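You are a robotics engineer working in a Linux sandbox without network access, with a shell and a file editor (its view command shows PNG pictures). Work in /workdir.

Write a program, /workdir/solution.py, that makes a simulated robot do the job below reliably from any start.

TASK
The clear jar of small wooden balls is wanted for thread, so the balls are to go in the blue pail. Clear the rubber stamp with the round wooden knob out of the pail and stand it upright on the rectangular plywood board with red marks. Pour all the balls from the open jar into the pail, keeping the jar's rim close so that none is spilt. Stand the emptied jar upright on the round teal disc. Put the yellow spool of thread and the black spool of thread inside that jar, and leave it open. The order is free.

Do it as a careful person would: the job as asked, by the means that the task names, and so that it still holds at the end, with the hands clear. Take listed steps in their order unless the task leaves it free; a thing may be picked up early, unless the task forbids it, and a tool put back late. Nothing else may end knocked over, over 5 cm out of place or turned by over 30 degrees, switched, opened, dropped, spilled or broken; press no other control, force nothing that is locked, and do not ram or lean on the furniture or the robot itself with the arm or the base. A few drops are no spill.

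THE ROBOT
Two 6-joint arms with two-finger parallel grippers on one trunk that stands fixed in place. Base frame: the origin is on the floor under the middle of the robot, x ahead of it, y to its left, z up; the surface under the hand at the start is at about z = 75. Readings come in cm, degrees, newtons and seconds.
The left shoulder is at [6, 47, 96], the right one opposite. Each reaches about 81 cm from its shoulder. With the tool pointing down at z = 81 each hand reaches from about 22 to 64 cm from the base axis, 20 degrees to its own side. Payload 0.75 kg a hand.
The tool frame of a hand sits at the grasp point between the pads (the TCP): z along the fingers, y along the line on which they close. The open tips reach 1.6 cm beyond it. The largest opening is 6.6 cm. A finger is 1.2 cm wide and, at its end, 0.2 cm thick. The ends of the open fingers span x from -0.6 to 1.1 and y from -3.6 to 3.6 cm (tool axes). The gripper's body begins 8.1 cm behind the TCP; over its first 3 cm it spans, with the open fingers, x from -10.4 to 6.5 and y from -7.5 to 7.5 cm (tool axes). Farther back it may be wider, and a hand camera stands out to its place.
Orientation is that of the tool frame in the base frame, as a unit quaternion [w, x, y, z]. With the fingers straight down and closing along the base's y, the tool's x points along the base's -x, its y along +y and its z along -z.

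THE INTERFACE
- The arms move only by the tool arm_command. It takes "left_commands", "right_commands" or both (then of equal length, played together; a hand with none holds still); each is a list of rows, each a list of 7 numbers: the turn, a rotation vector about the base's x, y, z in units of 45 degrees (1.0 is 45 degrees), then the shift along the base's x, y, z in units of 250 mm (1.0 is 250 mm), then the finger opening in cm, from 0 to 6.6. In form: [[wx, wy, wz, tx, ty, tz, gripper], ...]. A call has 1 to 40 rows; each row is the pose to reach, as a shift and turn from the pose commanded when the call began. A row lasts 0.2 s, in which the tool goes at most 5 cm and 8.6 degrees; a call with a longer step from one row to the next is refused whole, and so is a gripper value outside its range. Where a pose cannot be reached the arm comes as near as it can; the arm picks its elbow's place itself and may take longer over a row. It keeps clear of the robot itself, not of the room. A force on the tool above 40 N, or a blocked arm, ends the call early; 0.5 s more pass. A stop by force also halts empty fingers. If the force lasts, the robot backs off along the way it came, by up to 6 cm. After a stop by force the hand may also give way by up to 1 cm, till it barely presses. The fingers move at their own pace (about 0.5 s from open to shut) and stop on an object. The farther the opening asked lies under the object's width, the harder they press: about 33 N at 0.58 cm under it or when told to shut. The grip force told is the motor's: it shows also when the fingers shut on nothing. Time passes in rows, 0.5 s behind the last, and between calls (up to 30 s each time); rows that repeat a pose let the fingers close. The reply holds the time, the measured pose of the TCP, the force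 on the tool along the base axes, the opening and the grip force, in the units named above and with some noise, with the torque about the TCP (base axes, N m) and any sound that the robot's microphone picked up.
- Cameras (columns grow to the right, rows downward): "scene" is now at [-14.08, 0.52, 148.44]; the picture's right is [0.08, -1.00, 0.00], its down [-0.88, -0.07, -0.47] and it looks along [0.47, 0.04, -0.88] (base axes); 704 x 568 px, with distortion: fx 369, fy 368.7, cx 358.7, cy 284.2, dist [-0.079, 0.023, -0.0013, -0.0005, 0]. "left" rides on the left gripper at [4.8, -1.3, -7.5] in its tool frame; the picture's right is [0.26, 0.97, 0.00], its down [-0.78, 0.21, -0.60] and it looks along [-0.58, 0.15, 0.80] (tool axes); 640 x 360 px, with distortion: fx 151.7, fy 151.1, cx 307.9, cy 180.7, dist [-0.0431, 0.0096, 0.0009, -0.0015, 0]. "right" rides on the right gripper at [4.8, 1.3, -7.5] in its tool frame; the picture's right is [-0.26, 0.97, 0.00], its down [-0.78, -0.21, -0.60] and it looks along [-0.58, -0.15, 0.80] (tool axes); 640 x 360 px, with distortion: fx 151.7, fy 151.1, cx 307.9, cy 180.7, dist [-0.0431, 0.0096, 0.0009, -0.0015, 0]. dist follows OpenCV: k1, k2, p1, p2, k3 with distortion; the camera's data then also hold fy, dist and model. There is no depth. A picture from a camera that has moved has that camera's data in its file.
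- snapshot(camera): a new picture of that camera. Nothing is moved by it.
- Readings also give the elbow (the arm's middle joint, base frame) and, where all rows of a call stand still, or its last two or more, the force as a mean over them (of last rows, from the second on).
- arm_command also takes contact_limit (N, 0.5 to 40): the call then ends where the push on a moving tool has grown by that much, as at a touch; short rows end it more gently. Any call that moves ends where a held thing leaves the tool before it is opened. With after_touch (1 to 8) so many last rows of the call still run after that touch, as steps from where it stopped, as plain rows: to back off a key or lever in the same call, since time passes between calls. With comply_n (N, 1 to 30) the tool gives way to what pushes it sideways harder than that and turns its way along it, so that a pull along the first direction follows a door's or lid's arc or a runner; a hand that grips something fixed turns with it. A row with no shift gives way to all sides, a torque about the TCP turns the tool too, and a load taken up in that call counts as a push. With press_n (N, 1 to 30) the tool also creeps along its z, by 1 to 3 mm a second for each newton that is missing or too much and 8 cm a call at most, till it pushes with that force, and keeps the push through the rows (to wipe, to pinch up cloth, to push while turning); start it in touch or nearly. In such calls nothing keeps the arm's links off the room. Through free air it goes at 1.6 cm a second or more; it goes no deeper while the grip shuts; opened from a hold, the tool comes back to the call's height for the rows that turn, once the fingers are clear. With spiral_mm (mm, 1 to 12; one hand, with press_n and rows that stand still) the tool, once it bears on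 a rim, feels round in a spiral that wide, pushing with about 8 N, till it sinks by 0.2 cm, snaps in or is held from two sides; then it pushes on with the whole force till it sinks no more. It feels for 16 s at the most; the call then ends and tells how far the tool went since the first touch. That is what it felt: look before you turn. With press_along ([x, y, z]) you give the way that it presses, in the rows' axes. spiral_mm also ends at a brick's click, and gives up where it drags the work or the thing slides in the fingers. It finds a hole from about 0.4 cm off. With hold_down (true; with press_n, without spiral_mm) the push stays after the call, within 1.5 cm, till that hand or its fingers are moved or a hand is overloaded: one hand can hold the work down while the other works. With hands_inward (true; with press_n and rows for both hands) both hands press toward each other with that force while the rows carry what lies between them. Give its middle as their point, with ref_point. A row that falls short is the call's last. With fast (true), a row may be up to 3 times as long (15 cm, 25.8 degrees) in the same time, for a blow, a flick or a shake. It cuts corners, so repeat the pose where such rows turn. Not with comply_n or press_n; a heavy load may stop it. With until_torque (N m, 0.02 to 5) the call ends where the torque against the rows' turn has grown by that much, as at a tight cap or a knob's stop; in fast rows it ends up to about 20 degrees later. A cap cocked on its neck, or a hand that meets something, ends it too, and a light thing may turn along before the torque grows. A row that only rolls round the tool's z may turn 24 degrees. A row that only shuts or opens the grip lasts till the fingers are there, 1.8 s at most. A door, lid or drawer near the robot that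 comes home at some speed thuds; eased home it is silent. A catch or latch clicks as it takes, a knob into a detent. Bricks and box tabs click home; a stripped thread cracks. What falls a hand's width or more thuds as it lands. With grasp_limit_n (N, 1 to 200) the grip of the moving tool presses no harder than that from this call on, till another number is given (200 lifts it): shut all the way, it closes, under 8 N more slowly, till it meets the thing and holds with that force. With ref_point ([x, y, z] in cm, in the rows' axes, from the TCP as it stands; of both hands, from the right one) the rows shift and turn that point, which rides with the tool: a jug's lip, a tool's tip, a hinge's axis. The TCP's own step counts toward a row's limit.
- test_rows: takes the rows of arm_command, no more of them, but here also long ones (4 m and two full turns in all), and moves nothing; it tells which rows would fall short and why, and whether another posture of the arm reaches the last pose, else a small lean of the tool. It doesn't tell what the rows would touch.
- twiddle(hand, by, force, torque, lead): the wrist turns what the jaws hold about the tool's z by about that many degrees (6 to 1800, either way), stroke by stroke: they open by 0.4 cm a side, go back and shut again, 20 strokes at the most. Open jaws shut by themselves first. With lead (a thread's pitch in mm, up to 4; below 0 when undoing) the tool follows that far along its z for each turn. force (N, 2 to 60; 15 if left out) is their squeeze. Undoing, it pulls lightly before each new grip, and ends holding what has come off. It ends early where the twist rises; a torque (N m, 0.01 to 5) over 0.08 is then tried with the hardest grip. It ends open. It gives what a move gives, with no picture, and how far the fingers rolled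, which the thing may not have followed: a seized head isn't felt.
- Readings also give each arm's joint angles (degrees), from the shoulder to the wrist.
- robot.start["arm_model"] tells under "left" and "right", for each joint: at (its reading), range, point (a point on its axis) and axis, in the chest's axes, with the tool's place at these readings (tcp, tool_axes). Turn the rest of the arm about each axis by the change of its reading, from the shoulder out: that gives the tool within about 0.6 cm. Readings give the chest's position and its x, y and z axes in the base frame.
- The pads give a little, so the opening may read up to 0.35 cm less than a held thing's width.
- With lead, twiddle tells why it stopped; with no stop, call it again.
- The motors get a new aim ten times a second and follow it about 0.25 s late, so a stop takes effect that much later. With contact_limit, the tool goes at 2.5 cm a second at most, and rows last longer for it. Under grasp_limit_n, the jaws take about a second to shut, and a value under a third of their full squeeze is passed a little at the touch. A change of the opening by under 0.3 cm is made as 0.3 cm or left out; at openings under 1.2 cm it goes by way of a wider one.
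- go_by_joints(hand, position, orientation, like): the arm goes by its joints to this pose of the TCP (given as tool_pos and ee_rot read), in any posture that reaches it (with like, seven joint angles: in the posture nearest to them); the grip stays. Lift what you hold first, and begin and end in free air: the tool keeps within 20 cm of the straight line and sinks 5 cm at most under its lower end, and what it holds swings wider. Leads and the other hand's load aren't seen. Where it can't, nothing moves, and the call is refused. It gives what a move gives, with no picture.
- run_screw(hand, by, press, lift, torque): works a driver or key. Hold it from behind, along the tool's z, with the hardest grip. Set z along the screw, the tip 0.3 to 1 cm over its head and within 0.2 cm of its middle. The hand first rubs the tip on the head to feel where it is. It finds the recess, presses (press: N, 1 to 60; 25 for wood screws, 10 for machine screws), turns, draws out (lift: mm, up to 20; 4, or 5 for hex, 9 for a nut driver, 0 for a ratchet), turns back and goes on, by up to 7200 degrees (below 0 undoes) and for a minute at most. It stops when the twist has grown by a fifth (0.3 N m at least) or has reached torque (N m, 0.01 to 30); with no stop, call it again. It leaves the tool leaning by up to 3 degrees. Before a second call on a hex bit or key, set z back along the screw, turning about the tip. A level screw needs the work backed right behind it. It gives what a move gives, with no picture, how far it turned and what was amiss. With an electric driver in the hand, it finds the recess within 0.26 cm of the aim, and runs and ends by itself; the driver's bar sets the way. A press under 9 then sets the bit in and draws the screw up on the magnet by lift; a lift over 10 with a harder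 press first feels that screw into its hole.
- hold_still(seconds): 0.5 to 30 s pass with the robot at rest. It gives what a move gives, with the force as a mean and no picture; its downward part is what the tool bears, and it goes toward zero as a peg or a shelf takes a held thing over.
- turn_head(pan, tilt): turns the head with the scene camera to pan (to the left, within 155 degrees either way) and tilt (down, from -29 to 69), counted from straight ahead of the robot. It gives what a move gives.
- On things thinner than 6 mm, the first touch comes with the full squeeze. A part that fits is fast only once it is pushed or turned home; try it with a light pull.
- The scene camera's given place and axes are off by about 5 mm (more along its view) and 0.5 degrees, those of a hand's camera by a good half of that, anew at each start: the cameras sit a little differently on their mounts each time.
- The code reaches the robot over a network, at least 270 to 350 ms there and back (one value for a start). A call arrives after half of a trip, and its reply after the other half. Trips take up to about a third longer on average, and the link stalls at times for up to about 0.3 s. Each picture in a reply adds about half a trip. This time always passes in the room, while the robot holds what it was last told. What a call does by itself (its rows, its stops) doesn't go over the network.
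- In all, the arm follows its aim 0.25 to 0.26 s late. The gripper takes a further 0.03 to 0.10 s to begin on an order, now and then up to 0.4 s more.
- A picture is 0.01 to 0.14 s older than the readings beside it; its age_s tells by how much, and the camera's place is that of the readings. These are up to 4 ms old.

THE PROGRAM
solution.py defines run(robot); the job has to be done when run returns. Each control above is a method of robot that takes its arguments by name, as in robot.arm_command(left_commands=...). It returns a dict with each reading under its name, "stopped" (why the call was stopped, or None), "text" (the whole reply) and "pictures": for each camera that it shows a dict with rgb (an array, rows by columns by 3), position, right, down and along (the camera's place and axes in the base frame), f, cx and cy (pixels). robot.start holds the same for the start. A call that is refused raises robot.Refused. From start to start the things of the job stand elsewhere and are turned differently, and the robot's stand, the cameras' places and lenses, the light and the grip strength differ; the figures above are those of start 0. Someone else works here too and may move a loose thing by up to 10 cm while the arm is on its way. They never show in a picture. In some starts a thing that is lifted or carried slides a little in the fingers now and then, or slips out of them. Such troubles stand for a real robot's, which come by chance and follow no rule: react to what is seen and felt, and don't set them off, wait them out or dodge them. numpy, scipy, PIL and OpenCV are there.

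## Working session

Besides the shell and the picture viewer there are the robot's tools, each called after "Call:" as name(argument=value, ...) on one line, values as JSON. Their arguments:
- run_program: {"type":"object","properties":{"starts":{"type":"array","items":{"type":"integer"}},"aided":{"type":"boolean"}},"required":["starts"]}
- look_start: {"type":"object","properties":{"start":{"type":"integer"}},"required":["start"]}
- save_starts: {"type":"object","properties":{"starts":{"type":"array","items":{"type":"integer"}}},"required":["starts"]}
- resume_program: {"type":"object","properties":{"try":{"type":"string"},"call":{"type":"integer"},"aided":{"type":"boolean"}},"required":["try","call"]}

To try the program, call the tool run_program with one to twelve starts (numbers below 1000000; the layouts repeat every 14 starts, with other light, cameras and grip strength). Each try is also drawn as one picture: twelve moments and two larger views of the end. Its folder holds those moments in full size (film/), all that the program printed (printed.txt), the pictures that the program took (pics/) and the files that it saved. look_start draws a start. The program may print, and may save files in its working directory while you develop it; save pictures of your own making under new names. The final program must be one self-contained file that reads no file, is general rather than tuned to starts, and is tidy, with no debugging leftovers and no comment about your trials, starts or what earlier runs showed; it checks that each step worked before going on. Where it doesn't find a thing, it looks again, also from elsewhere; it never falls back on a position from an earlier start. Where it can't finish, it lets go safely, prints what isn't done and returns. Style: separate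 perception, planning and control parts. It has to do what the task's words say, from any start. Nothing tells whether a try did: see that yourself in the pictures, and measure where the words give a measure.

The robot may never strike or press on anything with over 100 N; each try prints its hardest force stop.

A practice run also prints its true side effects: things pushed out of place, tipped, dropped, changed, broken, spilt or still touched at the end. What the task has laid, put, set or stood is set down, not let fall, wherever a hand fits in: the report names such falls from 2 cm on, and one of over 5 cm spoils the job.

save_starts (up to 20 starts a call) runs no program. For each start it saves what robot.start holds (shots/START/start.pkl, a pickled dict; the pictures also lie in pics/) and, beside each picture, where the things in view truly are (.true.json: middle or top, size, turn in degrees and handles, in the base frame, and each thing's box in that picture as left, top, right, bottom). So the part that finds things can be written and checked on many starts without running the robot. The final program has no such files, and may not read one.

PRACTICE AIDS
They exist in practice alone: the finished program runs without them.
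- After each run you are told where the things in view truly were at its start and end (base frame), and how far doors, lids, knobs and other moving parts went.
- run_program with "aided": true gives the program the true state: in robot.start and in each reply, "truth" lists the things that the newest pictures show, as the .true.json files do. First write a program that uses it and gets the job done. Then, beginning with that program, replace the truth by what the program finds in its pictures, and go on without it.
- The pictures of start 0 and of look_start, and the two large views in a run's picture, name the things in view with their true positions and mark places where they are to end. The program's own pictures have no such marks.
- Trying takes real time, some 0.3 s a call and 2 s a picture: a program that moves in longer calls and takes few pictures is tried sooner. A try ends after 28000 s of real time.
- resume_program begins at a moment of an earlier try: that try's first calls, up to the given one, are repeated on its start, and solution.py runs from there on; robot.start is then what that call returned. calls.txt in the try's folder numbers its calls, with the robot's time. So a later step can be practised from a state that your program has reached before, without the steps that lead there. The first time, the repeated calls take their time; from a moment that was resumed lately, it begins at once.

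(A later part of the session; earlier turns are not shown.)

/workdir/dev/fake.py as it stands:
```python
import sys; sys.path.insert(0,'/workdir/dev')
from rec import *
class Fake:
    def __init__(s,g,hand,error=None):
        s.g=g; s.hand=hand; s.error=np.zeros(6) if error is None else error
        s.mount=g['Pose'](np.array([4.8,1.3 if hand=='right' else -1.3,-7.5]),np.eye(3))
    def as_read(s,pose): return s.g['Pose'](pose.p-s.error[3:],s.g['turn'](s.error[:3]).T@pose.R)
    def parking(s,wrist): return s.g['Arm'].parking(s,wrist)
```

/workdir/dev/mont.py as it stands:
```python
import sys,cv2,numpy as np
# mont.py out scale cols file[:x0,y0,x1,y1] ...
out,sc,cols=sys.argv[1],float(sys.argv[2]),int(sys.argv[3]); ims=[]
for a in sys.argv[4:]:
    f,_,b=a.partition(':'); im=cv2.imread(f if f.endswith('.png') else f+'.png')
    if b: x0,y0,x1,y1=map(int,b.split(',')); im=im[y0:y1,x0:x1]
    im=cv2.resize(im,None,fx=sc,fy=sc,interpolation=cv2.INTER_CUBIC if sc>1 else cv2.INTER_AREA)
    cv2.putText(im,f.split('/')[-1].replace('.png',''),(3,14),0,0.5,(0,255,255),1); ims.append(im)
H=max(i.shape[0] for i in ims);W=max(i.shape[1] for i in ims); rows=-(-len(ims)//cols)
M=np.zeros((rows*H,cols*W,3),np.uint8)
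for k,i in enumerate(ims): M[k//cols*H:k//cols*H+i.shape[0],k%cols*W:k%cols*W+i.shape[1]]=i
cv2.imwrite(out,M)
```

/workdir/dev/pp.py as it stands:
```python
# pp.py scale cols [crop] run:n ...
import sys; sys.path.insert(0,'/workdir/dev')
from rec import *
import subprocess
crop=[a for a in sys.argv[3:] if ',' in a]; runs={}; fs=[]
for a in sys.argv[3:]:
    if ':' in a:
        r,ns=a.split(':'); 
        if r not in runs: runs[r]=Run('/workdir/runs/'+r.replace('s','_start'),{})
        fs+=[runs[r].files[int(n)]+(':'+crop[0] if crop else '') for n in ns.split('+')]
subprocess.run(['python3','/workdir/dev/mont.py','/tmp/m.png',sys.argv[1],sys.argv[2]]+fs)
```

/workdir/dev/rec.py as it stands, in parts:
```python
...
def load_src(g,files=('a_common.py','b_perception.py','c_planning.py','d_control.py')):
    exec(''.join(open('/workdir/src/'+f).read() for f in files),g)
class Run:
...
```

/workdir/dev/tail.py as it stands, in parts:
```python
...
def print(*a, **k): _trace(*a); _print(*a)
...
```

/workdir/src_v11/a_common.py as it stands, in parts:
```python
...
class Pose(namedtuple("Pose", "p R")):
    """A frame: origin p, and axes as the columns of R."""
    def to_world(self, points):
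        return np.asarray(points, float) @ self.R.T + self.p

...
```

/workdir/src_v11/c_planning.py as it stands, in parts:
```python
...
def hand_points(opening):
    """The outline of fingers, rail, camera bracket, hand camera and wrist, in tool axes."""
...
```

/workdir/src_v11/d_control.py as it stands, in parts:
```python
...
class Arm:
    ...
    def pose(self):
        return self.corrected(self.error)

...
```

```bash
cd /workdir && grep -h "drop" runs/017_start*/trace.txt | tr '\n' ' '; echo; for s in 2; do echo "== $s"; sed -n '/\. drop/,$p' runs/017_start$s/trace.txt | grep -v -E "located|things|snapshot|park" | sed -E 's/ +/ /g' | cut -c1-170 | head -62; done
```

```text
   . drop pail [33.59  3.98 89.48]    . drop high [41.86  9.56 96.43]    . drop high [48.3  11.97 98.04]    . drop high [41.01  5.65 94.14]    . drop pail [32.88  3.07 89.52]    . drop pail [37.06  8.8  88.18]    . drop high [42.79  1.58 97.8 ]    . drop pail [39.08 16.99 88.4 ]    . drop pail [41.42  7.69 87.83]    . drop pail [36.37 12.15 89.22]    . drop board [ 46.37  31.94 100.01] 
== 2
 . drop pail [37.06 8.8 88.18]
#15 t34 release/set_opening l 2 rows d[0. 0. 0.] g6.6 -> [36.61 9.88 88.35] F[ 10. -11. -3.] w6.58
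Setback: the stamp slipped out of the fingers.
#18 t45 clear_stamp/seek_stamp/look_down l 16 rows d[ 6.27 -35.96 -11.32] g6.6 -> [ 36.15 11.9 101.98] F[ 7. -6. 4.] w6.58
 . rim [36.96 8.87 92.3 ] 0.6480303 [36.96 8.65 75. ]
 . sight stamp 0.69 [0.39, 0.69, 0.53, 0.5, 0.41, 0.56, 0.35, 0.51, 0.39] (array([34.74, 7.92, 75.6 ]), 174, (90, 0))
 . raise [40. 44. 75.] False -120.55503111053824 58.00000000000001 [-0.92 -0.06 5.99]
#20 t65 raise_up/take/travel l 22 rows d[-4. -2.75 0. ] g6.0 -> [ 32.16 9.17 102.35] F[-18. 14. -6.] w5.97
#21 t66 raise_up/take/travel l 4 rows d[ -0.01 0. -13.83] g6.0 -> [32.15 9.27 89.07] F[ 3. -2. 6.] w5.97
#22 t67 raise_up/take/settle l 2 rows d[ 0. -0.1 -2.55] g6.0 -> [32.13 9.21 86.46] F[ 3. -2. 5.] w5.97
 . sight stamp 0.62 [0.62] (array([35.53, 7.78, 75.8 ]), 174, (90, 0))
#24 t70 raise_up/take/settle l 3 rows d[ 0.78 -0.13 -4.36] g6.0 -> [32.36 9.22 81.72] F[-12. 11. 4.] w5.97
#25 t71 raise_up/take/settle l 1 rows d[ 0.58 -0.18 0.4 ] g6.0 -> [33.02 9.01 81.93] F[-13. 12. 3.] w5.97
 . sight stamp 0.62 [0.62] (array([35.33, 7.39, 75.2 ]), 174, (90, 0))
#27 t73 raise_up/take/settle l 2 rows d[-0.31 -0.37 -3.25] g6.0 -> [32.96 8.76 78.92] F[-10. 12. 5.] w5.97
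#28 t74 raise_up/take/settle l 1 rows d[-0.22 -0.11 -0.2 ] g6.0 -> [32.85 8.54 78.58] F[-14. 13. 4.] w5.97
#29 t75 raise_up/take/settle l 1 rows d[-0.11 0.11 0.14] g6.0 -> [32.79 8.41 78.62] F[ 3. -2. 3.] w5.97
#30 t76 raise_up/take/settle l 1 rows d[-0.05 0.24 0.1 ] g6.0 -> [32.62 8.64 78.46] F[ 5. -6. -0.] w5.97
#31 t77 raise_up/take/settle l 1 rows d[0.12 0.01 0.26] g6.0 -> [32.59 8.79 78.39] F[ 6. -4. -2.] w5.97
#32 t78 take/grasp/set_opening l 2 rows d[0. 0. 0.] g0.0 -> [32.57 8.84 78.37] F[ 8. -6. -1.] w2.95
#33 t81 raise_up/take/withdraw l 7 rows d[ 0. 0. 11.47] g0.0 -> [32.56 8.94 88.4 ] F[-1. -1. -8.] w2.95
#34 t86 clear_stamp/raise_up/travel l 22 rows d[ 6.7 33.83 4.78] g0.0 -> [39.44 42.32 95.97] F[ 1. -0. 5.] w2.95
#35 t87 clear_stamp/raise_up/travel l 2 rows d[-0.18 0.45 -6.13] g0.0 -> [39.33 42.75 89.78] F[ 0. -0. 7.] w2.95
#36 t89 set_down/sink/settle l 5 rows d[-0.07 0.02 -7.61] g0.0 -> [39.23 42.82 82.18] F[3. 1. 6.] w2.95
#37 t90 raise_up/set_down/sink l 2 rows d[ 0.03 -0.05 -1.81] g0.0 -> [39.29 42.83 80.27] F[2. 2. 6.] w2.95
#38 t91 raise_up/set_down/sink l 1 rows d[-0.03 -0.06 -0.35] g0.0 -> [39.3 42.82 79.91] F[1. 1. 6.] w2.95
#39 t92 raise_up/set_down/sink l 1 rows d[-0.04 -0.05 -0.35] g0.0 -> [39.3 42.78 79.61] F[2. 2. 6.] w2.95
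#40 t93 raise_up/set_down/sink l 1 rows d[-0.04 -0.01 -0.35] g0.0 -> [39.04 42.73 79.04] F[-6. -3. 4.] w2.95
#41 t94 raise_up/set_down/sink l 1 rows d[ 0.22 0.04 -0.35] g0.0 -> [39.14 42.68 78.77] F[-6. -0. 7.] w2.95
#42 t95 raise_up/set_down/sink l 1 rows d[ 0.12 0.09 -0.35] g0.0 -> [39.09 42.65 78.4 ] F[-8. -1. 6.] w2.95
#43 t96 raise_up/set_down/sink l 1 rows d[ 0.17 0.12 -0.35] g0.0 -> [39.18 42.74 78. ] F[-9. -2. 7.] w2.95
#44 t97 raise_up/set_down/sink l 1 rows d[ 0.08 0.03 -0.35] g0.0 -> [39.32 42.85 77.77] F[-10. -1. 6.] w2.95
#45 t98 raise_up/set_down/sink l 1 rows d[-0.06 -0.08 -0.35] g0.0 -> [39.43 42.79 77.5 ] F[-7. -0. 9.] w2.95
#46 t100 raise_up/set_down/sink l 1 rows d[-0.17 -0.02 -0.35] g0.0 -> [39.53 42.8 77.49] F[-2. 0. 16.] w2.95
#47 t101 raise_up/set_down/sink l 1 rows d[-0.27 -0.03 -0.35] g0.0 -> [39.59 42.79 77.46] F[-2. 3. 23.] w2.95
#48 t102 raise_up/set_down/unload l 1 rows d[0. 0. 0.4] g0.0 -> [39.58 42.78 77.46] F[ 0. 2. 13.] w2.95
#49 t103 set_down/release/set_opening l 2 rows d[0. 0. 0.] g6.6 -> [38.3 42.63 77.62] F[-8. -2. 4.] w5.05 stopped in row 1 (left hand): the force on the tool passed its l
Setback: the left hand was stopped (stopped in row 1 (left hand): the force on the tool passed its limit at 56 N (the readings are from after the stop); the commanded pos
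#50 t105 work/recover/withdraw l 7 rows d[ 0. 0. 12.22] g6.6 -> [38.23 42.6 88.92] F[ 0. -1. -10.] w6.55
#54 t117 clear_stamp/seek_stamp/look_down l 15 rows d[ 7.14 -36.27 -9.96] g6.6 -> [ 36.32 11.78 102.94] F[ 5. -4. 6.] w6.55
 . rim [37.09 9. 91.82] 0.67821753 [36.99 8.67 75. ]
 . sight stamp 0.31 [0.29, 0.31, 0.31, 0.28, 0.28, 0.28, 0.29, 0.28, 0.28] None
#56 t128 clear_stamp/seek_stamp/look_down l 11 rows d[10.69 23.97 -6.87] g6.6 -> [46.83 35.59 96.67] F[-0. -2. 6.] w6.55
 . sight stamp 0.38 [0.33, 0.38, 0.33] None
#58 t134 clear_stamp/seek_stamp/look_down l 8 rows d[ 1.53 -20.03 -0.69] g6.6 -> [48.52 15.91 95.84] F[ 1. -1. 6.] w6.55
 . sight stamp 0.37 [0.37, 0.34, 0.35] None
#60 t139 clear_stamp/seek_stamp/look_down l 6 rows d[-10.52 5.88 -0.03] g6.6 -> [37.91 21.66 94.76] F[13. -7. 1.] w6.55
 . sight stamp 0.3 [0.3, 0.3, 0.3] None
#62 t144 clear_stamp/seek_stamp/look_down l 6 rows d[-10.31 -6.27 0.89] g6.6 -> [27.64 15.33 96.06] F[ 6. -7. 3.] w6.55
 . sight stamp 0.34 [0.34, 0.34, 0.32] None
#64 t150 clear_stamp/seek_stamp/look_down l 6 rows d[ 0.23 -11.84 -0.22] g6.6 -> [27.85 3.6 96.51] F[ 1. -1. 6.] w6.55
 . sight stamp 0.38 [0.37, 0.38, 0.36] None
#66 t155 clear_stamp/seek_stamp/look_down l 6 rows d[10.46 -5.93 -0.68] g6.6 -> [38.17 -2.46 95.65] F[ 1. -3. 6.] w6.55
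 . sight stamp 0.35 [0.3, 0.34, 0.35] None
#68 t160 clear_stamp/seek_stamp/look_down l 6 rows d[9.62 6.99 0.16] g6.6 -> [47.66 4.54 93.8 ] F[ 16. -17. 3.] w6.55
 . sight stamp 0.34 [0.26, 0.34, 0.34] None
Setback: the stamp is not to be seen.
#73 t176 clear_stamp/seek_stamp/look_down l 15 rows d[ 7.11 -36.21 -9.96] g6.6 -> [ 36.9 11.3 102.03] F[ 5. -4. 5.] w6.55
 . rim [36.95 9.08 92.25] 0.6111111 [37. 8.66 75. ]
 . sight stamp 0.32 [0.3, 0.31, 0.32, 0.28, 0.27, 0.28, 0.31, 0.28, 0.28] None
#75 t187 clear_stamp/seek_stamp/look_down l 11 rows d[10.27 24.22 -5.9 ] g6.6 -> [46.95 35.41 96.82] F[ 0. -1. 7.] w6.55
 . sight stamp 0.34 [0.33, 0.32, 0.34] None
```

```bash
cd /workdir && for s in 7 9 1 13; do echo "== $s"; sed -n '/\. drop/,$p' runs/017_start$s/trace.txt | grep -v -E "located|things|park|sink|rim|head_view|seek_stamp/look_down l" | sed -E 's/ +/ /g; s/snapshot left//' | cut -c1-150 > /tmp/t$s.txt; done; head -22 /tmp/t7.txt; echo == 9; grep -n -E "sight|raise \[|Setback" /tmp/t9.txt | head -20
```

```text
== 7
== 9
== 1
== 13
 . drop pail [36.37 12.15 89.22]
#17 t37 release/set_opening l 2 rows d[0. 0. 0.] g6.6 -> [36. 12.12 89.71] F[-3. 6. -1.] w6.59
Setback: the stamp slipped out of the fingers.
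#21 seek_stamp/look_down/look 
 . sight stamp 0.68 [0.58, 0.62, 0.5, 0.64, 0.42, 0.67, 0.52, 0.41, 0.68] (array([43.76, 10.49, 74. ]), -36, (125, 90))
 . raise [42. 44. 75.] False 38.55267912547885 51.99999999999999 [ 0.27 2.73 -0.02]
#22 t60 raise_up/take/travel l 13 rows d[ 6.3 -2.78 -11.3 ] g6.0 -> [41.93 11.66 92.08] F[ 1. -2. 7.] w5.99
#23 t62 raise_up/take/settle l 2 rows d[ 0.13 0.07 -2.04] g6.0 -> [41.9 11.59 89.88] F[-3. 2. 4.] w5.99
#24 raise_up/take/look 
 . sight stamp 0.56 [0.56] (array([44.36, 11. , 74. ]), 12, (125, 90))
Setback: the stamp is no longer where it was.
#28 seek_stamp/look_down/look 
 . sight stamp 0.68 [0.54, 0.61, 0.46, 0.65, 0.42, 0.68, 0.52, 0.37, 0.64] (array([40.54, 11.16, 76.2 ]), -24, (70, 0))
 . raise [42. 44. 75.] False 38.753434388584054 52.0 [-0.99 0.4 6.1 ]
#29 t85 raise_up/take/travel l 13 rows d[ 5.79 -3.81 -10.7 ] g6.0 -> [41.7 10.88 90.55] F[ 1. -2. 6.] w5.99
#30 t86 raise_up/take/settle l 2 rows d[ 0.14 0.04 -1.94] g6.0 -> [41.78 10.73 88.59] F[ 0. -3. 7.] w5.99
#31 raise_up/take/look 
 . sight stamp 0.47 [0.47] (array([40.39, 11.26, 75.2 ]), -18, (70, 0))
#32 t88 raise_up/take/settle l 3 rows d[-0.09 0.29 -4.94] g6.0 -> [41.72 11.05 83.85] F[ 1. -4. 6.] w5.99
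#33 raise_up/take/look 
 . sight stamp 0.44 [0.44] None
Setback: the stamp is no longer where it was.
== 9
3:Setback: the stamp slipped out of the fingers.
5: . sight stamp 0.4 [0.39, 0.38, 0.4] None
7: . sight stamp 0.35 [0.29, 0.33, 0.31, 0.29, 0.31, 0.29, 0.29, 0.3, 0.35] None
9: . sight stamp 0.37 [0.37, 0.36, 0.36] None
11: . sight stamp 0.36 [0.31, 0.36, 0.3] None
13: . sight stamp 0.36 [0.3, 0.36, 0.33] None
15: . sight stamp 0.55 [0.4, 0.5, 0.55] (array([37.58, 27.67, 75.6 ]), -150, (109, 90))
16: . raise [37.58 27.67 75. ] True -123.30429947426484 130.0 [-0. 0.73 6.8 ]
21: . sight stamp 0.45 [0.45] None
22:Setback: the stamp is no longer where it was.
25: . sight stamp 0.53 [0.36, 0.53, 0.51] (array([37.86, 28.02, 75.2 ]), -147, (90, 0))
26: . raise [37.86 28.02 75. ] True -121.37532769488611 130.0 [-0.5 0. 7.01]
31: . sight stamp 0.49 [0.49] (array([37.71, 26.76, 74.8 ]), -144, (90, 0))
35: . sight stamp 0.53 [0.53] (array([37.61, 26.85, 74.6 ]), -144, (90, 0))
46: . sight stamp 0.76 [0.39, 0.76, 0.39] (array([34.26, 23.73, 74.8 ]), -141, (90, 0))
47: . raise [34.26 23.73 75. ] True -107.36395080583486 130.0 [-0.5 0. 7.01]
52: . sight stamp 0.62 [0.62] (array([34.36, 22.65, 74.8 ]), -141, (90, 0))
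58:Setback: the left hand does not get to its place.
61: . sight stamp 0.7 [0.32, 0.7, 0.35] (array([34.12, 23.67, 75.2 ]), -141, (90, 0))
62: . raise [34.12 23.67 75. ] True -107.16833095967607 130.0 [-0.5 -0. 7.01]
```

```bash
cd /workdir && sed -n '24,58p' /tmp/t9.txt; python3 dev/pp.py 1.0 3 160,0,480,220 017s7:21+28+31+33 017s9:$(grep -B1 "sight stamp 0.5[35]\|sight stamp 0.7\|0.45" /tmp/t9.txt | grep -o '^#[0-9]*' | tr -d '#' | head -5 | paste -sd+)
```

```text
#42 seek_stamp/look_down/look 
 . sight stamp 0.53 [0.36, 0.53, 0.51] (array([37.86, 28.02, 75.2 ]), -147, (90, 0))
 . raise [37.86 28.02 75. ] True -121.37532769488611 130.0 [-0.5 0. 7.01]
#43 t122 raise_up/take/travel l 22 rows d[-3.09 -2.1 0. ] g6.0 -> [34.69 24.75 96.56] F[ 3. -4. 6.] w5.96
#44 t123 raise_up/take/travel l 3 rows d[-0.11 0.03 -8.66] g6.0 -> [34.49 24.72 88.2 ] F[ 2. -3. 6.] w5.96
#45 t124 raise_up/take/settle l 2 rows d[ 0.09 0.06 -2.3 ] g6.0 -> [34.51 24.63 85.81] F[ 2. -5. 5.] w5.96
#46 raise_up/take/look 
 . sight stamp 0.49 [0.49] (array([37.71, 26.76, 74.8 ]), -144, (90, 0))
#47 t126 raise_up/take/settle l 3 rows d[-0.09 -1.03 -4.88] g6.0 -> [34.26 24.34 80.65] F[-6. 11. 5.] w5.96
#48 t127 raise_up/take/settle l 1 rows d[ 0.17 -0.82 0.25] g6.0 -> [34.5 23.37 80.79] F[-6. 13. 4.] w5.96
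#49 raise_up/take/look 
 . sight stamp 0.53 [0.53] (array([37.61, 26.85, 74.6 ]), -144, (90, 0))
#50 t129 raise_up/take/settle l 3 rows d[-0.19 0.32 -3.53] g6.0 -> [34.44 23.43 77.55] F[-2. 1. 6.] w5.96
#51 t130 raise_up/take/settle l 1 rows d[-0.12 0.17 -0.25] g6.0 -> [34.47 23.43 77.38] F[ 2. -3. 6.] w5.96
#52 t131 raise_up/take/settle l 1 rows d[-0.15 0.17 -0.08] g6.0 -> [34.27 23.59 77.12] F[ 4. -6. 3.] w5.96
#53 t133 take/grasp/set_opening l 2 rows d[0. 0. 0.] g0.0 -> [34.22 23.63 77.08] F[ 2. -4. 3.] w2.98
#54 t135 raise_up/take/withdraw l 7 rows d[ 0. 0. 12.17] g0.0 -> [33.9 24.12 87.85] F[ 0. 3. -10.] w2.98
#55 t139 clear_stamp/raise_up/travel l 17 rows d[3.5 2.53 1.4 ] g0.0 -> [37.35 26.24 90.36] F[-19. 3. 1.] w2.98
#69 t154 raise_up/set_down/unload l 1 rows d[0. 0. 0.4] g0.0 -> [37.51 26.39 81.79] F[-6. -0. 14.] w2.96
#70 t155 set_down/release/set_opening l 2 rows d[0. 0. 0.] g6.6 -> [37.28 26.79 81.14] F[-2. 1. 5.] w6.56
#71 t157 raise_up/set_down/withdraw l 5 rows d[0. 0. 8.11] g6.6 -> [36.91 26.92 87.61] F[-3. 0. -9.] w6.56
#76 seek_stamp/look_down/look 
 . sight stamp 0.76 [0.39, 0.76, 0.39] (array([34.26, 23.73, 74.8 ]), -141, (90, 0))
 . raise [34.26 23.73 75. ] True -107.36395080583486 130.0 [-0.5 0. 7.01]
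#77 t181 raise_up/take/travel l 22 rows d[-6.66 -7.15 0. ] g6.0 -> [31.24 19.99 96.13] F[ 1. -0. 5.] w5.96
#78 t182 raise_up/take/travel l 3 rows d[-0.08 0.21 -8.98] g6.0 -> [31.05 20.29 87.46] F[ 2. -4. 6.] w5.96
#79 t183 raise_up/take/settle l 2 rows d[ 0.11 -0.09 -2.31] g6.0 -> [31.17 20.15 85.07] F[ 1. -3. 6.] w5.96
#80 raise_up/take/look 
 . sight stamp 0.62 [0.62] (array([34.36, 22.65, 74.8 ]), -141, (90, 0))
#81 t185 raise_up/take/settle l 3 rows d[ 0.11 -0.94 -4.82] g6.0 -> [31.13 20.06 81.9 ] F[-4. 10. 6.] w5.96 left hand out of reach, approached as far 
#82 t186 raise_up/take/settle l 2 rows d[ 0.13 -0.93 -1.75] g6.0 -> [31.14 20.02 81.86] F[-3. 10. 6.] w5.96 left hand out of reach, approached as far 
#83 t187 raise_up/take/settle l 2 rows d[ 0.12 -0.89 -1.71] g6.0 -> [31.13 19.99 81.83] F[-3. 8. 6.] w5.96 left hand out of reach, approached as far a
#84 t188 raise_up/take/settle l 2 rows d[ 0.13 -0.86 -1.68] g6.0 -> [31.14 19.96 81.83] F[-2. 9. 5.] w5.96 left hand out of reach, approached as far a
#85 t189 raise_up/take/settle l 2 rows d[ 0.12 -0.83 -1.68] g6.0 -> [31.14 19.94 81.83] F[-3. 7. 4.] w5.96 left hand out of reach, approached as far a
Setback: the left hand does not get to its place.
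```

View /tmp/m.png

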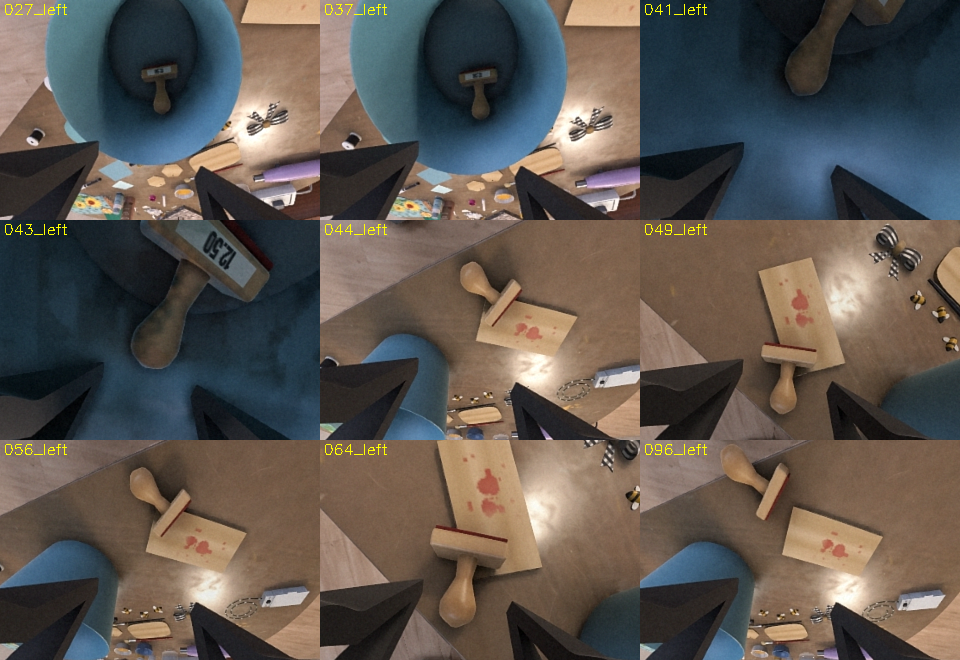

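```bash
cd /workdir && python3 - <<'EOF'
import sys; sys.path.insert(0,'/workdir/dev')
from fake import *
load_src(globals())
r=Run('/workdir/runs/017_start9',globals())
rep=r.d['log'][81][2]
print([k for k in rep if 'reach' in k],[rep[k] for k in rep if 'reach' in k]); print(rep['text'][:700])
w,x,y,z=rep['left_ee_rot']; pose=Pose(np.array(rep['left_tool_pos']),Rotation.from_quat([x,y,z,w]).as_matrix())
pts=pose.to_world(hand_points(6)); print(pts[np.argsort(pts[:,0])[:6]].round(1), rep['left_joint angles'])
import collections
c=collections.Counter()
for p in sorted(glob.glob('/workdir/runs/01*')):
    try: r=Run(p,globals())
    except Exception: continue
    for i,l in enumerate(r.d['log']):
        for k in l[2]:
            if 'reach' in k: c[(p[-11:],l[3],(k+str(l[2][k]))[:200])]+=1
for k,v in list(c.items())[:14]: print(v,k)
EOF
```

```text
['left hand out of reach, approached as far as the arm can'] ["row 1 (row 1: the arm would meet the robot's body; short by 1.0 cm and 0.0 degrees)"]
t: 186.3
left_tool_pos: [31.14, 20.02, 81.86]
left_ee_rot: [-0.119, 0.878, 0.328, 0.328]
left_force: [-3.2, 9.7, 5.9]
left_torque: [0.29, 0.0, 0.24]
left_gripper_width: 5.96
left_gripper_force: 0.0
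left_joint angles: [66.8, 27.6, 0.0, 112.1, -44.5, 63.3, -43.3]
left_elbow: [13.47, 29.39, 119.8]
left hand out of reach, approached as far as the arm can: row 1 (row 1: the arm would meet the robot's body; short by 1.0 cm and 0.0 degrees)
right_tool_pos: [29.96, -47.23, 112.37]
right_ee_rot: [0.017, 0.001, 1.0, 0.007]
right_force: [0.3, 0.6, 1.0]
right_torque: [0.01, 0.0, -0.02]
right_gripper_width: 6.6
right_gripper_force: 0.0
right_joint angles: [-1.2, -22.6, 0.0, 100.4, 0.9, 100.4, -1.1]
right
[[15.8 10.6 84.6]
 [16.2 10.5 98.4]
 [16.4 11.1 83.6]
 [16.5 11.9 99.4]
 [16.7  8.8 97.8]
 [16.7  9.5 84.6]] [66.8, 27.6, 0.0, 112.1, -44.5, 63.3, -43.3]
2 ('/017_start9', 'raise_up/take/settle', "left hand out of reach, approached as far as the arm canrow 2 (row 2: the arm would meet the robot's body; short by 0.3 cm and 0.0 degrees)")
14 ('/017_start9', 'raise_up/take/settle', "left hand out of reach, approached as far as the arm canrow 1 (row 1: the arm would meet the robot's body; short by 1.0 cm and 0.0 degrees)")
20 ('/017_start9', 'raise_up/take/settle', "left hand out of reach, approached as far as the arm canrow 1 (row 1: the arm would meet the robot's body; short by 0.9 cm and 0.0 degrees)")
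3 ('/017_start9', 'raise_up/take/settle', "left hand out of reach, approached as far as the arm canrow 3 (row 3: the arm would meet the robot's body; short by 1.9 cm and 0.0 degrees)")
1 ('/017_start9', 'raise_up/take/settle', "left hand out of reach, approached as far as the arm canrow 2 (row 2: the arm would meet the robot's body; short by 0.4 cm and 0.0 degrees)")
2 ('/017_start9', 'raise_up/take/settle', "left hand out of reach, approached as far as the arm canrow 1 (row 1: the arm would meet the robot's body; short by 1.1 cm and 0.0 degrees)")
3 ('/017_start9', 'raise_up/take/settle', "left hand out of reach, approached as far as the arm canrow 3 (row 3: the arm would meet the robot's body; short by 1.8 cm and 0.0 degrees)")
```

```bash
cd /workdir && wc -l src/*.py && cat src/a_common.py && cat dev/build.sh
```

```text
  190 src/a_common.py
  533 src/b_perception.py
  295 src/c_planning.py
  244 src/d_control.py
  438 src/e_job.py
 1700 total
"""Empty the jar of wooden balls into the pail and keep the two thread spools in it.

Lengths are in cm and angles in degrees unless noted. Places are given in the frame in which
the head camera sees the table; each hand finds its own pose in that frame from its camera.
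"""
from collections import Counter, namedtuple
from itertools import chain

import cv2
import numpy as np
from scipy.ndimage import gaussian_filter1d
from scipy.optimize import least_squares
from scipy.spatial.transform import Rotation

# Sizes of the things.
TABLE = 75.0
PAIL_RADIUS, PAIL_FOOT_RADIUS, PAIL_HEIGHT, PAIL_FLOOR = 9.55, 7.7, 17.0, 0.4
STAMP_BLOCK, STAMP_HEIGHT, KNOB_RADIUS, KNOB_HEIGHT = 1.85, 7.8, 1.55, 6.2
BOARD_LENGTH, BOARD_WIDTH, BOARD_HEIGHT = 16.0, 8.0, 0.6
DISC_RADIUS, DISC_HEIGHT = 4.5, 0.5
JAR_RADIUS, JAR_SHOULDER, JAR_HEIGHT, NECK_RADIUS, MOUTH_RADIUS = 2.88, 6.3, 8.0, 2.5, 2.28
SPOOL_RADIUS, SPOOL_HEIGHT, THREAD_RADIUS = 1.4, 4.3, 1.25
RIM = TABLE + PAIL_HEIGHT
SPOOLS = ("yellow", "black")

# The gripper, in tool axes.
OPEN = 6.6
TIP = 1.6
PAD_X = 0.3

UP = np.array([0.0, 0.0, 1.0])


class Setback(Exception):
    """A step did not go as planned; it can be tried again after a new look."""


class Slip(Setback):
    """A thing has left the fingers above this place."""

    def __init__(self, name, place):
        super().__init__(f"the {label(name)} slipped out of the fingers")
        self.name, self.place = name, place


def label(name):
    return f"{name} spool" if name in SPOOLS else name


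# ======================================================================================
# Geometry
# ======================================================================================

class Pose(namedtuple("Pose", "p R")):
    """A frame: origin p, and axes as the columns of R."""

    def to_world(self, points):
        return np.asarray(points, float) @ self.R.T + self.p

    def to_local(self, points):
        return (np.asarray(points, float) - self.p) @ self.R

    def carry(self, other):
        return Pose(self.to_world(other.p), self.R @ other.R)

    def inverse(self):
        return Pose(-self.p @ self.R, self.R.T)

    def shifted(self, shift):
        return Pose(self.p + shift, self.R)

    def blend(self, other, share):
        return Pose(self.p + share * (other.p - self.p),
                    turn(share * turn_of(other.R @ self.R.T)) @ self.R)


def turn(vector):
    """Rotation matrix of a rotation vector in radians."""
    return cv2.Rodrigues(np.asarray(vector, float))[0]


def turn_of(matrix):
    return Rotation.from_matrix(matrix).as_rotvec()


def unit(vector):
    return vector / np.maximum(np.linalg.norm(vector, axis=-1, keepdims=True), 1e-9)


def square_to(direction):
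    """Two unit vectors at right angles to a direction and to each other."""
    first = unit(np.cross(direction, [0.8, 0.6, 0.1]))
    return np.array([first, np.cross(direction, first)])


def at_height(place, z):
    return np.array([place[0], place[1], z])


def flat_distance(a, b):
    return float(np.hypot(a[0] - b[0], a[1] - b[1]))


def spaced(places, distance):
    """The places in their order, without those that are close to an earlier one."""
    earlier = []
    for place in places:
        if all(flat_distance(place, other) > distance for other in earlier):
            earlier.append(place)
            yield place


def ring(radius, z=0.0, count=12, span=(0, 360)):
    angles = np.radians(span[0] + (span[1] - span[0]) * (np.arange(count) + 0.5) / count)
    return np.column_stack([radius * np.cos(angles), radius * np.sin(angles), np.full(count, z)])


def lattice(*axes):
    return np.stack(np.meshgrid(*axes, indexing="ij"), -1).reshape(-1, len(axes))


def lathe(*profile):
    """Points on a round body whose profile is given as pairs of radius and height."""
    return np.vstack([ring(radius, z, 32) for radius, z in profile])


def finger_points(opening, length=9.5, step=1.0):
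    """Edges of the two wedge-shaped fingers, in tool axes."""
    points = []
    for back in np.arange(0.0, length + 1e-6, step):
        half = 0.55 + 0.28 * min(back, 7.0)
        for out in (0.05 * back, 0.1 + 0.39 * min(back, 6.6)):
            points += [(PAD_X + a * half, b * (opening / 2 + out), TIP - back)
                       for a in (-1, 0, 1) for b in (-1, 1)]
    return np.array(points)


# A thing in its own frame, which has z up from its foot: the radius and height of the space it takes,
# and its convex parts.
Body = namedtuple("Body", "radius height parts")
BODIES = {
    "stamp": Body(3.5, STAMP_HEIGHT, [
        np.vstack([lattice([-1.55, 1.55], [-2.85, 2.85], [0.45, STAMP_BLOCK]),
                   lattice([-1.35, 1.35], [-3.05, 3.05], [0.45, STAMP_BLOCK]),
                   lattice([-1.4, 1.4], [-2.85, 2.85], [0.0])]),
        lathe((0.75, 3.7), (1.3, 5.2), *[(KNOB_RADIUS * np.cos(a), KNOB_HEIGHT + KNOB_RADIUS * np.sin(a))
                                         for a in np.radians(np.arange(-20, 91, 10))])]),
    "jar": Body(JAR_RADIUS, JAR_HEIGHT,
                [lathe((JAR_RADIUS, 0.0), (JAR_RADIUS, JAR_SHOULDER), (NECK_RADIUS, JAR_HEIGHT))]),
    **dict.fromkeys(SPOOLS, Body(SPOOL_RADIUS, SPOOL_HEIGHT, [
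        lathe((radius, low), (radius, high)) for radius, low, high in
        ((SPOOL_RADIUS, 0.0, 0.35), (THREAD_RADIUS, 0.65, 3.65), (SPOOL_RADIUS, 3.95, SPOOL_HEIGHT))]))}

# How a thing can come to rest, as the tilt of its axis and its roll about that axis.
RESTS = [UPRIGHT, ON_SIDE, ON_END] = [(0, 0), (90, 0), (109, 90)]
LEANING = [(tilt, roll) for tilt in (50, 70, 125) for roll in (0, 90)]


def standing(foot, heading=0.0):
    return Pose(np.asarray(foot, float), turn(np.radians(heading) * UP))


def resting(name, place, heading, rest):
    """The frame of a thing that has tipped toward the heading and has its middle over the place."""
    tilt, roll = np.radians(rest)
    thing = Pose(np.zeros(3), turn(np.radians(heading) * UP) @ turn([0, tilt, 0]) @ turn(roll * UP))
    return thing.shifted(place - place_of(name, thing))


def place_of(name, thing):
    """The point of a thing's support that lies under its middle."""
    body = BODIES[name]
    return at_height(thing.to_world(body.height / 2 * UP), thing.to_world(np.vstack(body.parts))[:, 2].min())


def rest_of(thing):
    return round(np.degrees(np.arccos(min(thing.R[2, 2], 1)))), 90 * int(abs(thing.R[2, 1]) > 0.5)


def is_upright(thing):
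    return thing.R[2, 2] > 0.9


def direction_of(vector):
    return np.degrees(np.arctan2(vector[1], vector[0]))


def heading_of(pose):
    """The direction of a tool that closes sideways."""
    return direction_of(np.cross(pose.R[:, 1], UP))
#!/bin/bash
cd /workdir
if [ "$1" = final ]; then cat src/[a-e]_*.py > solution.py; else cat src/[a-e]_*.py dev/tail.py $1 > solution.py; fi
python3 -m py_compile solution.py && wc -l solution.py
```

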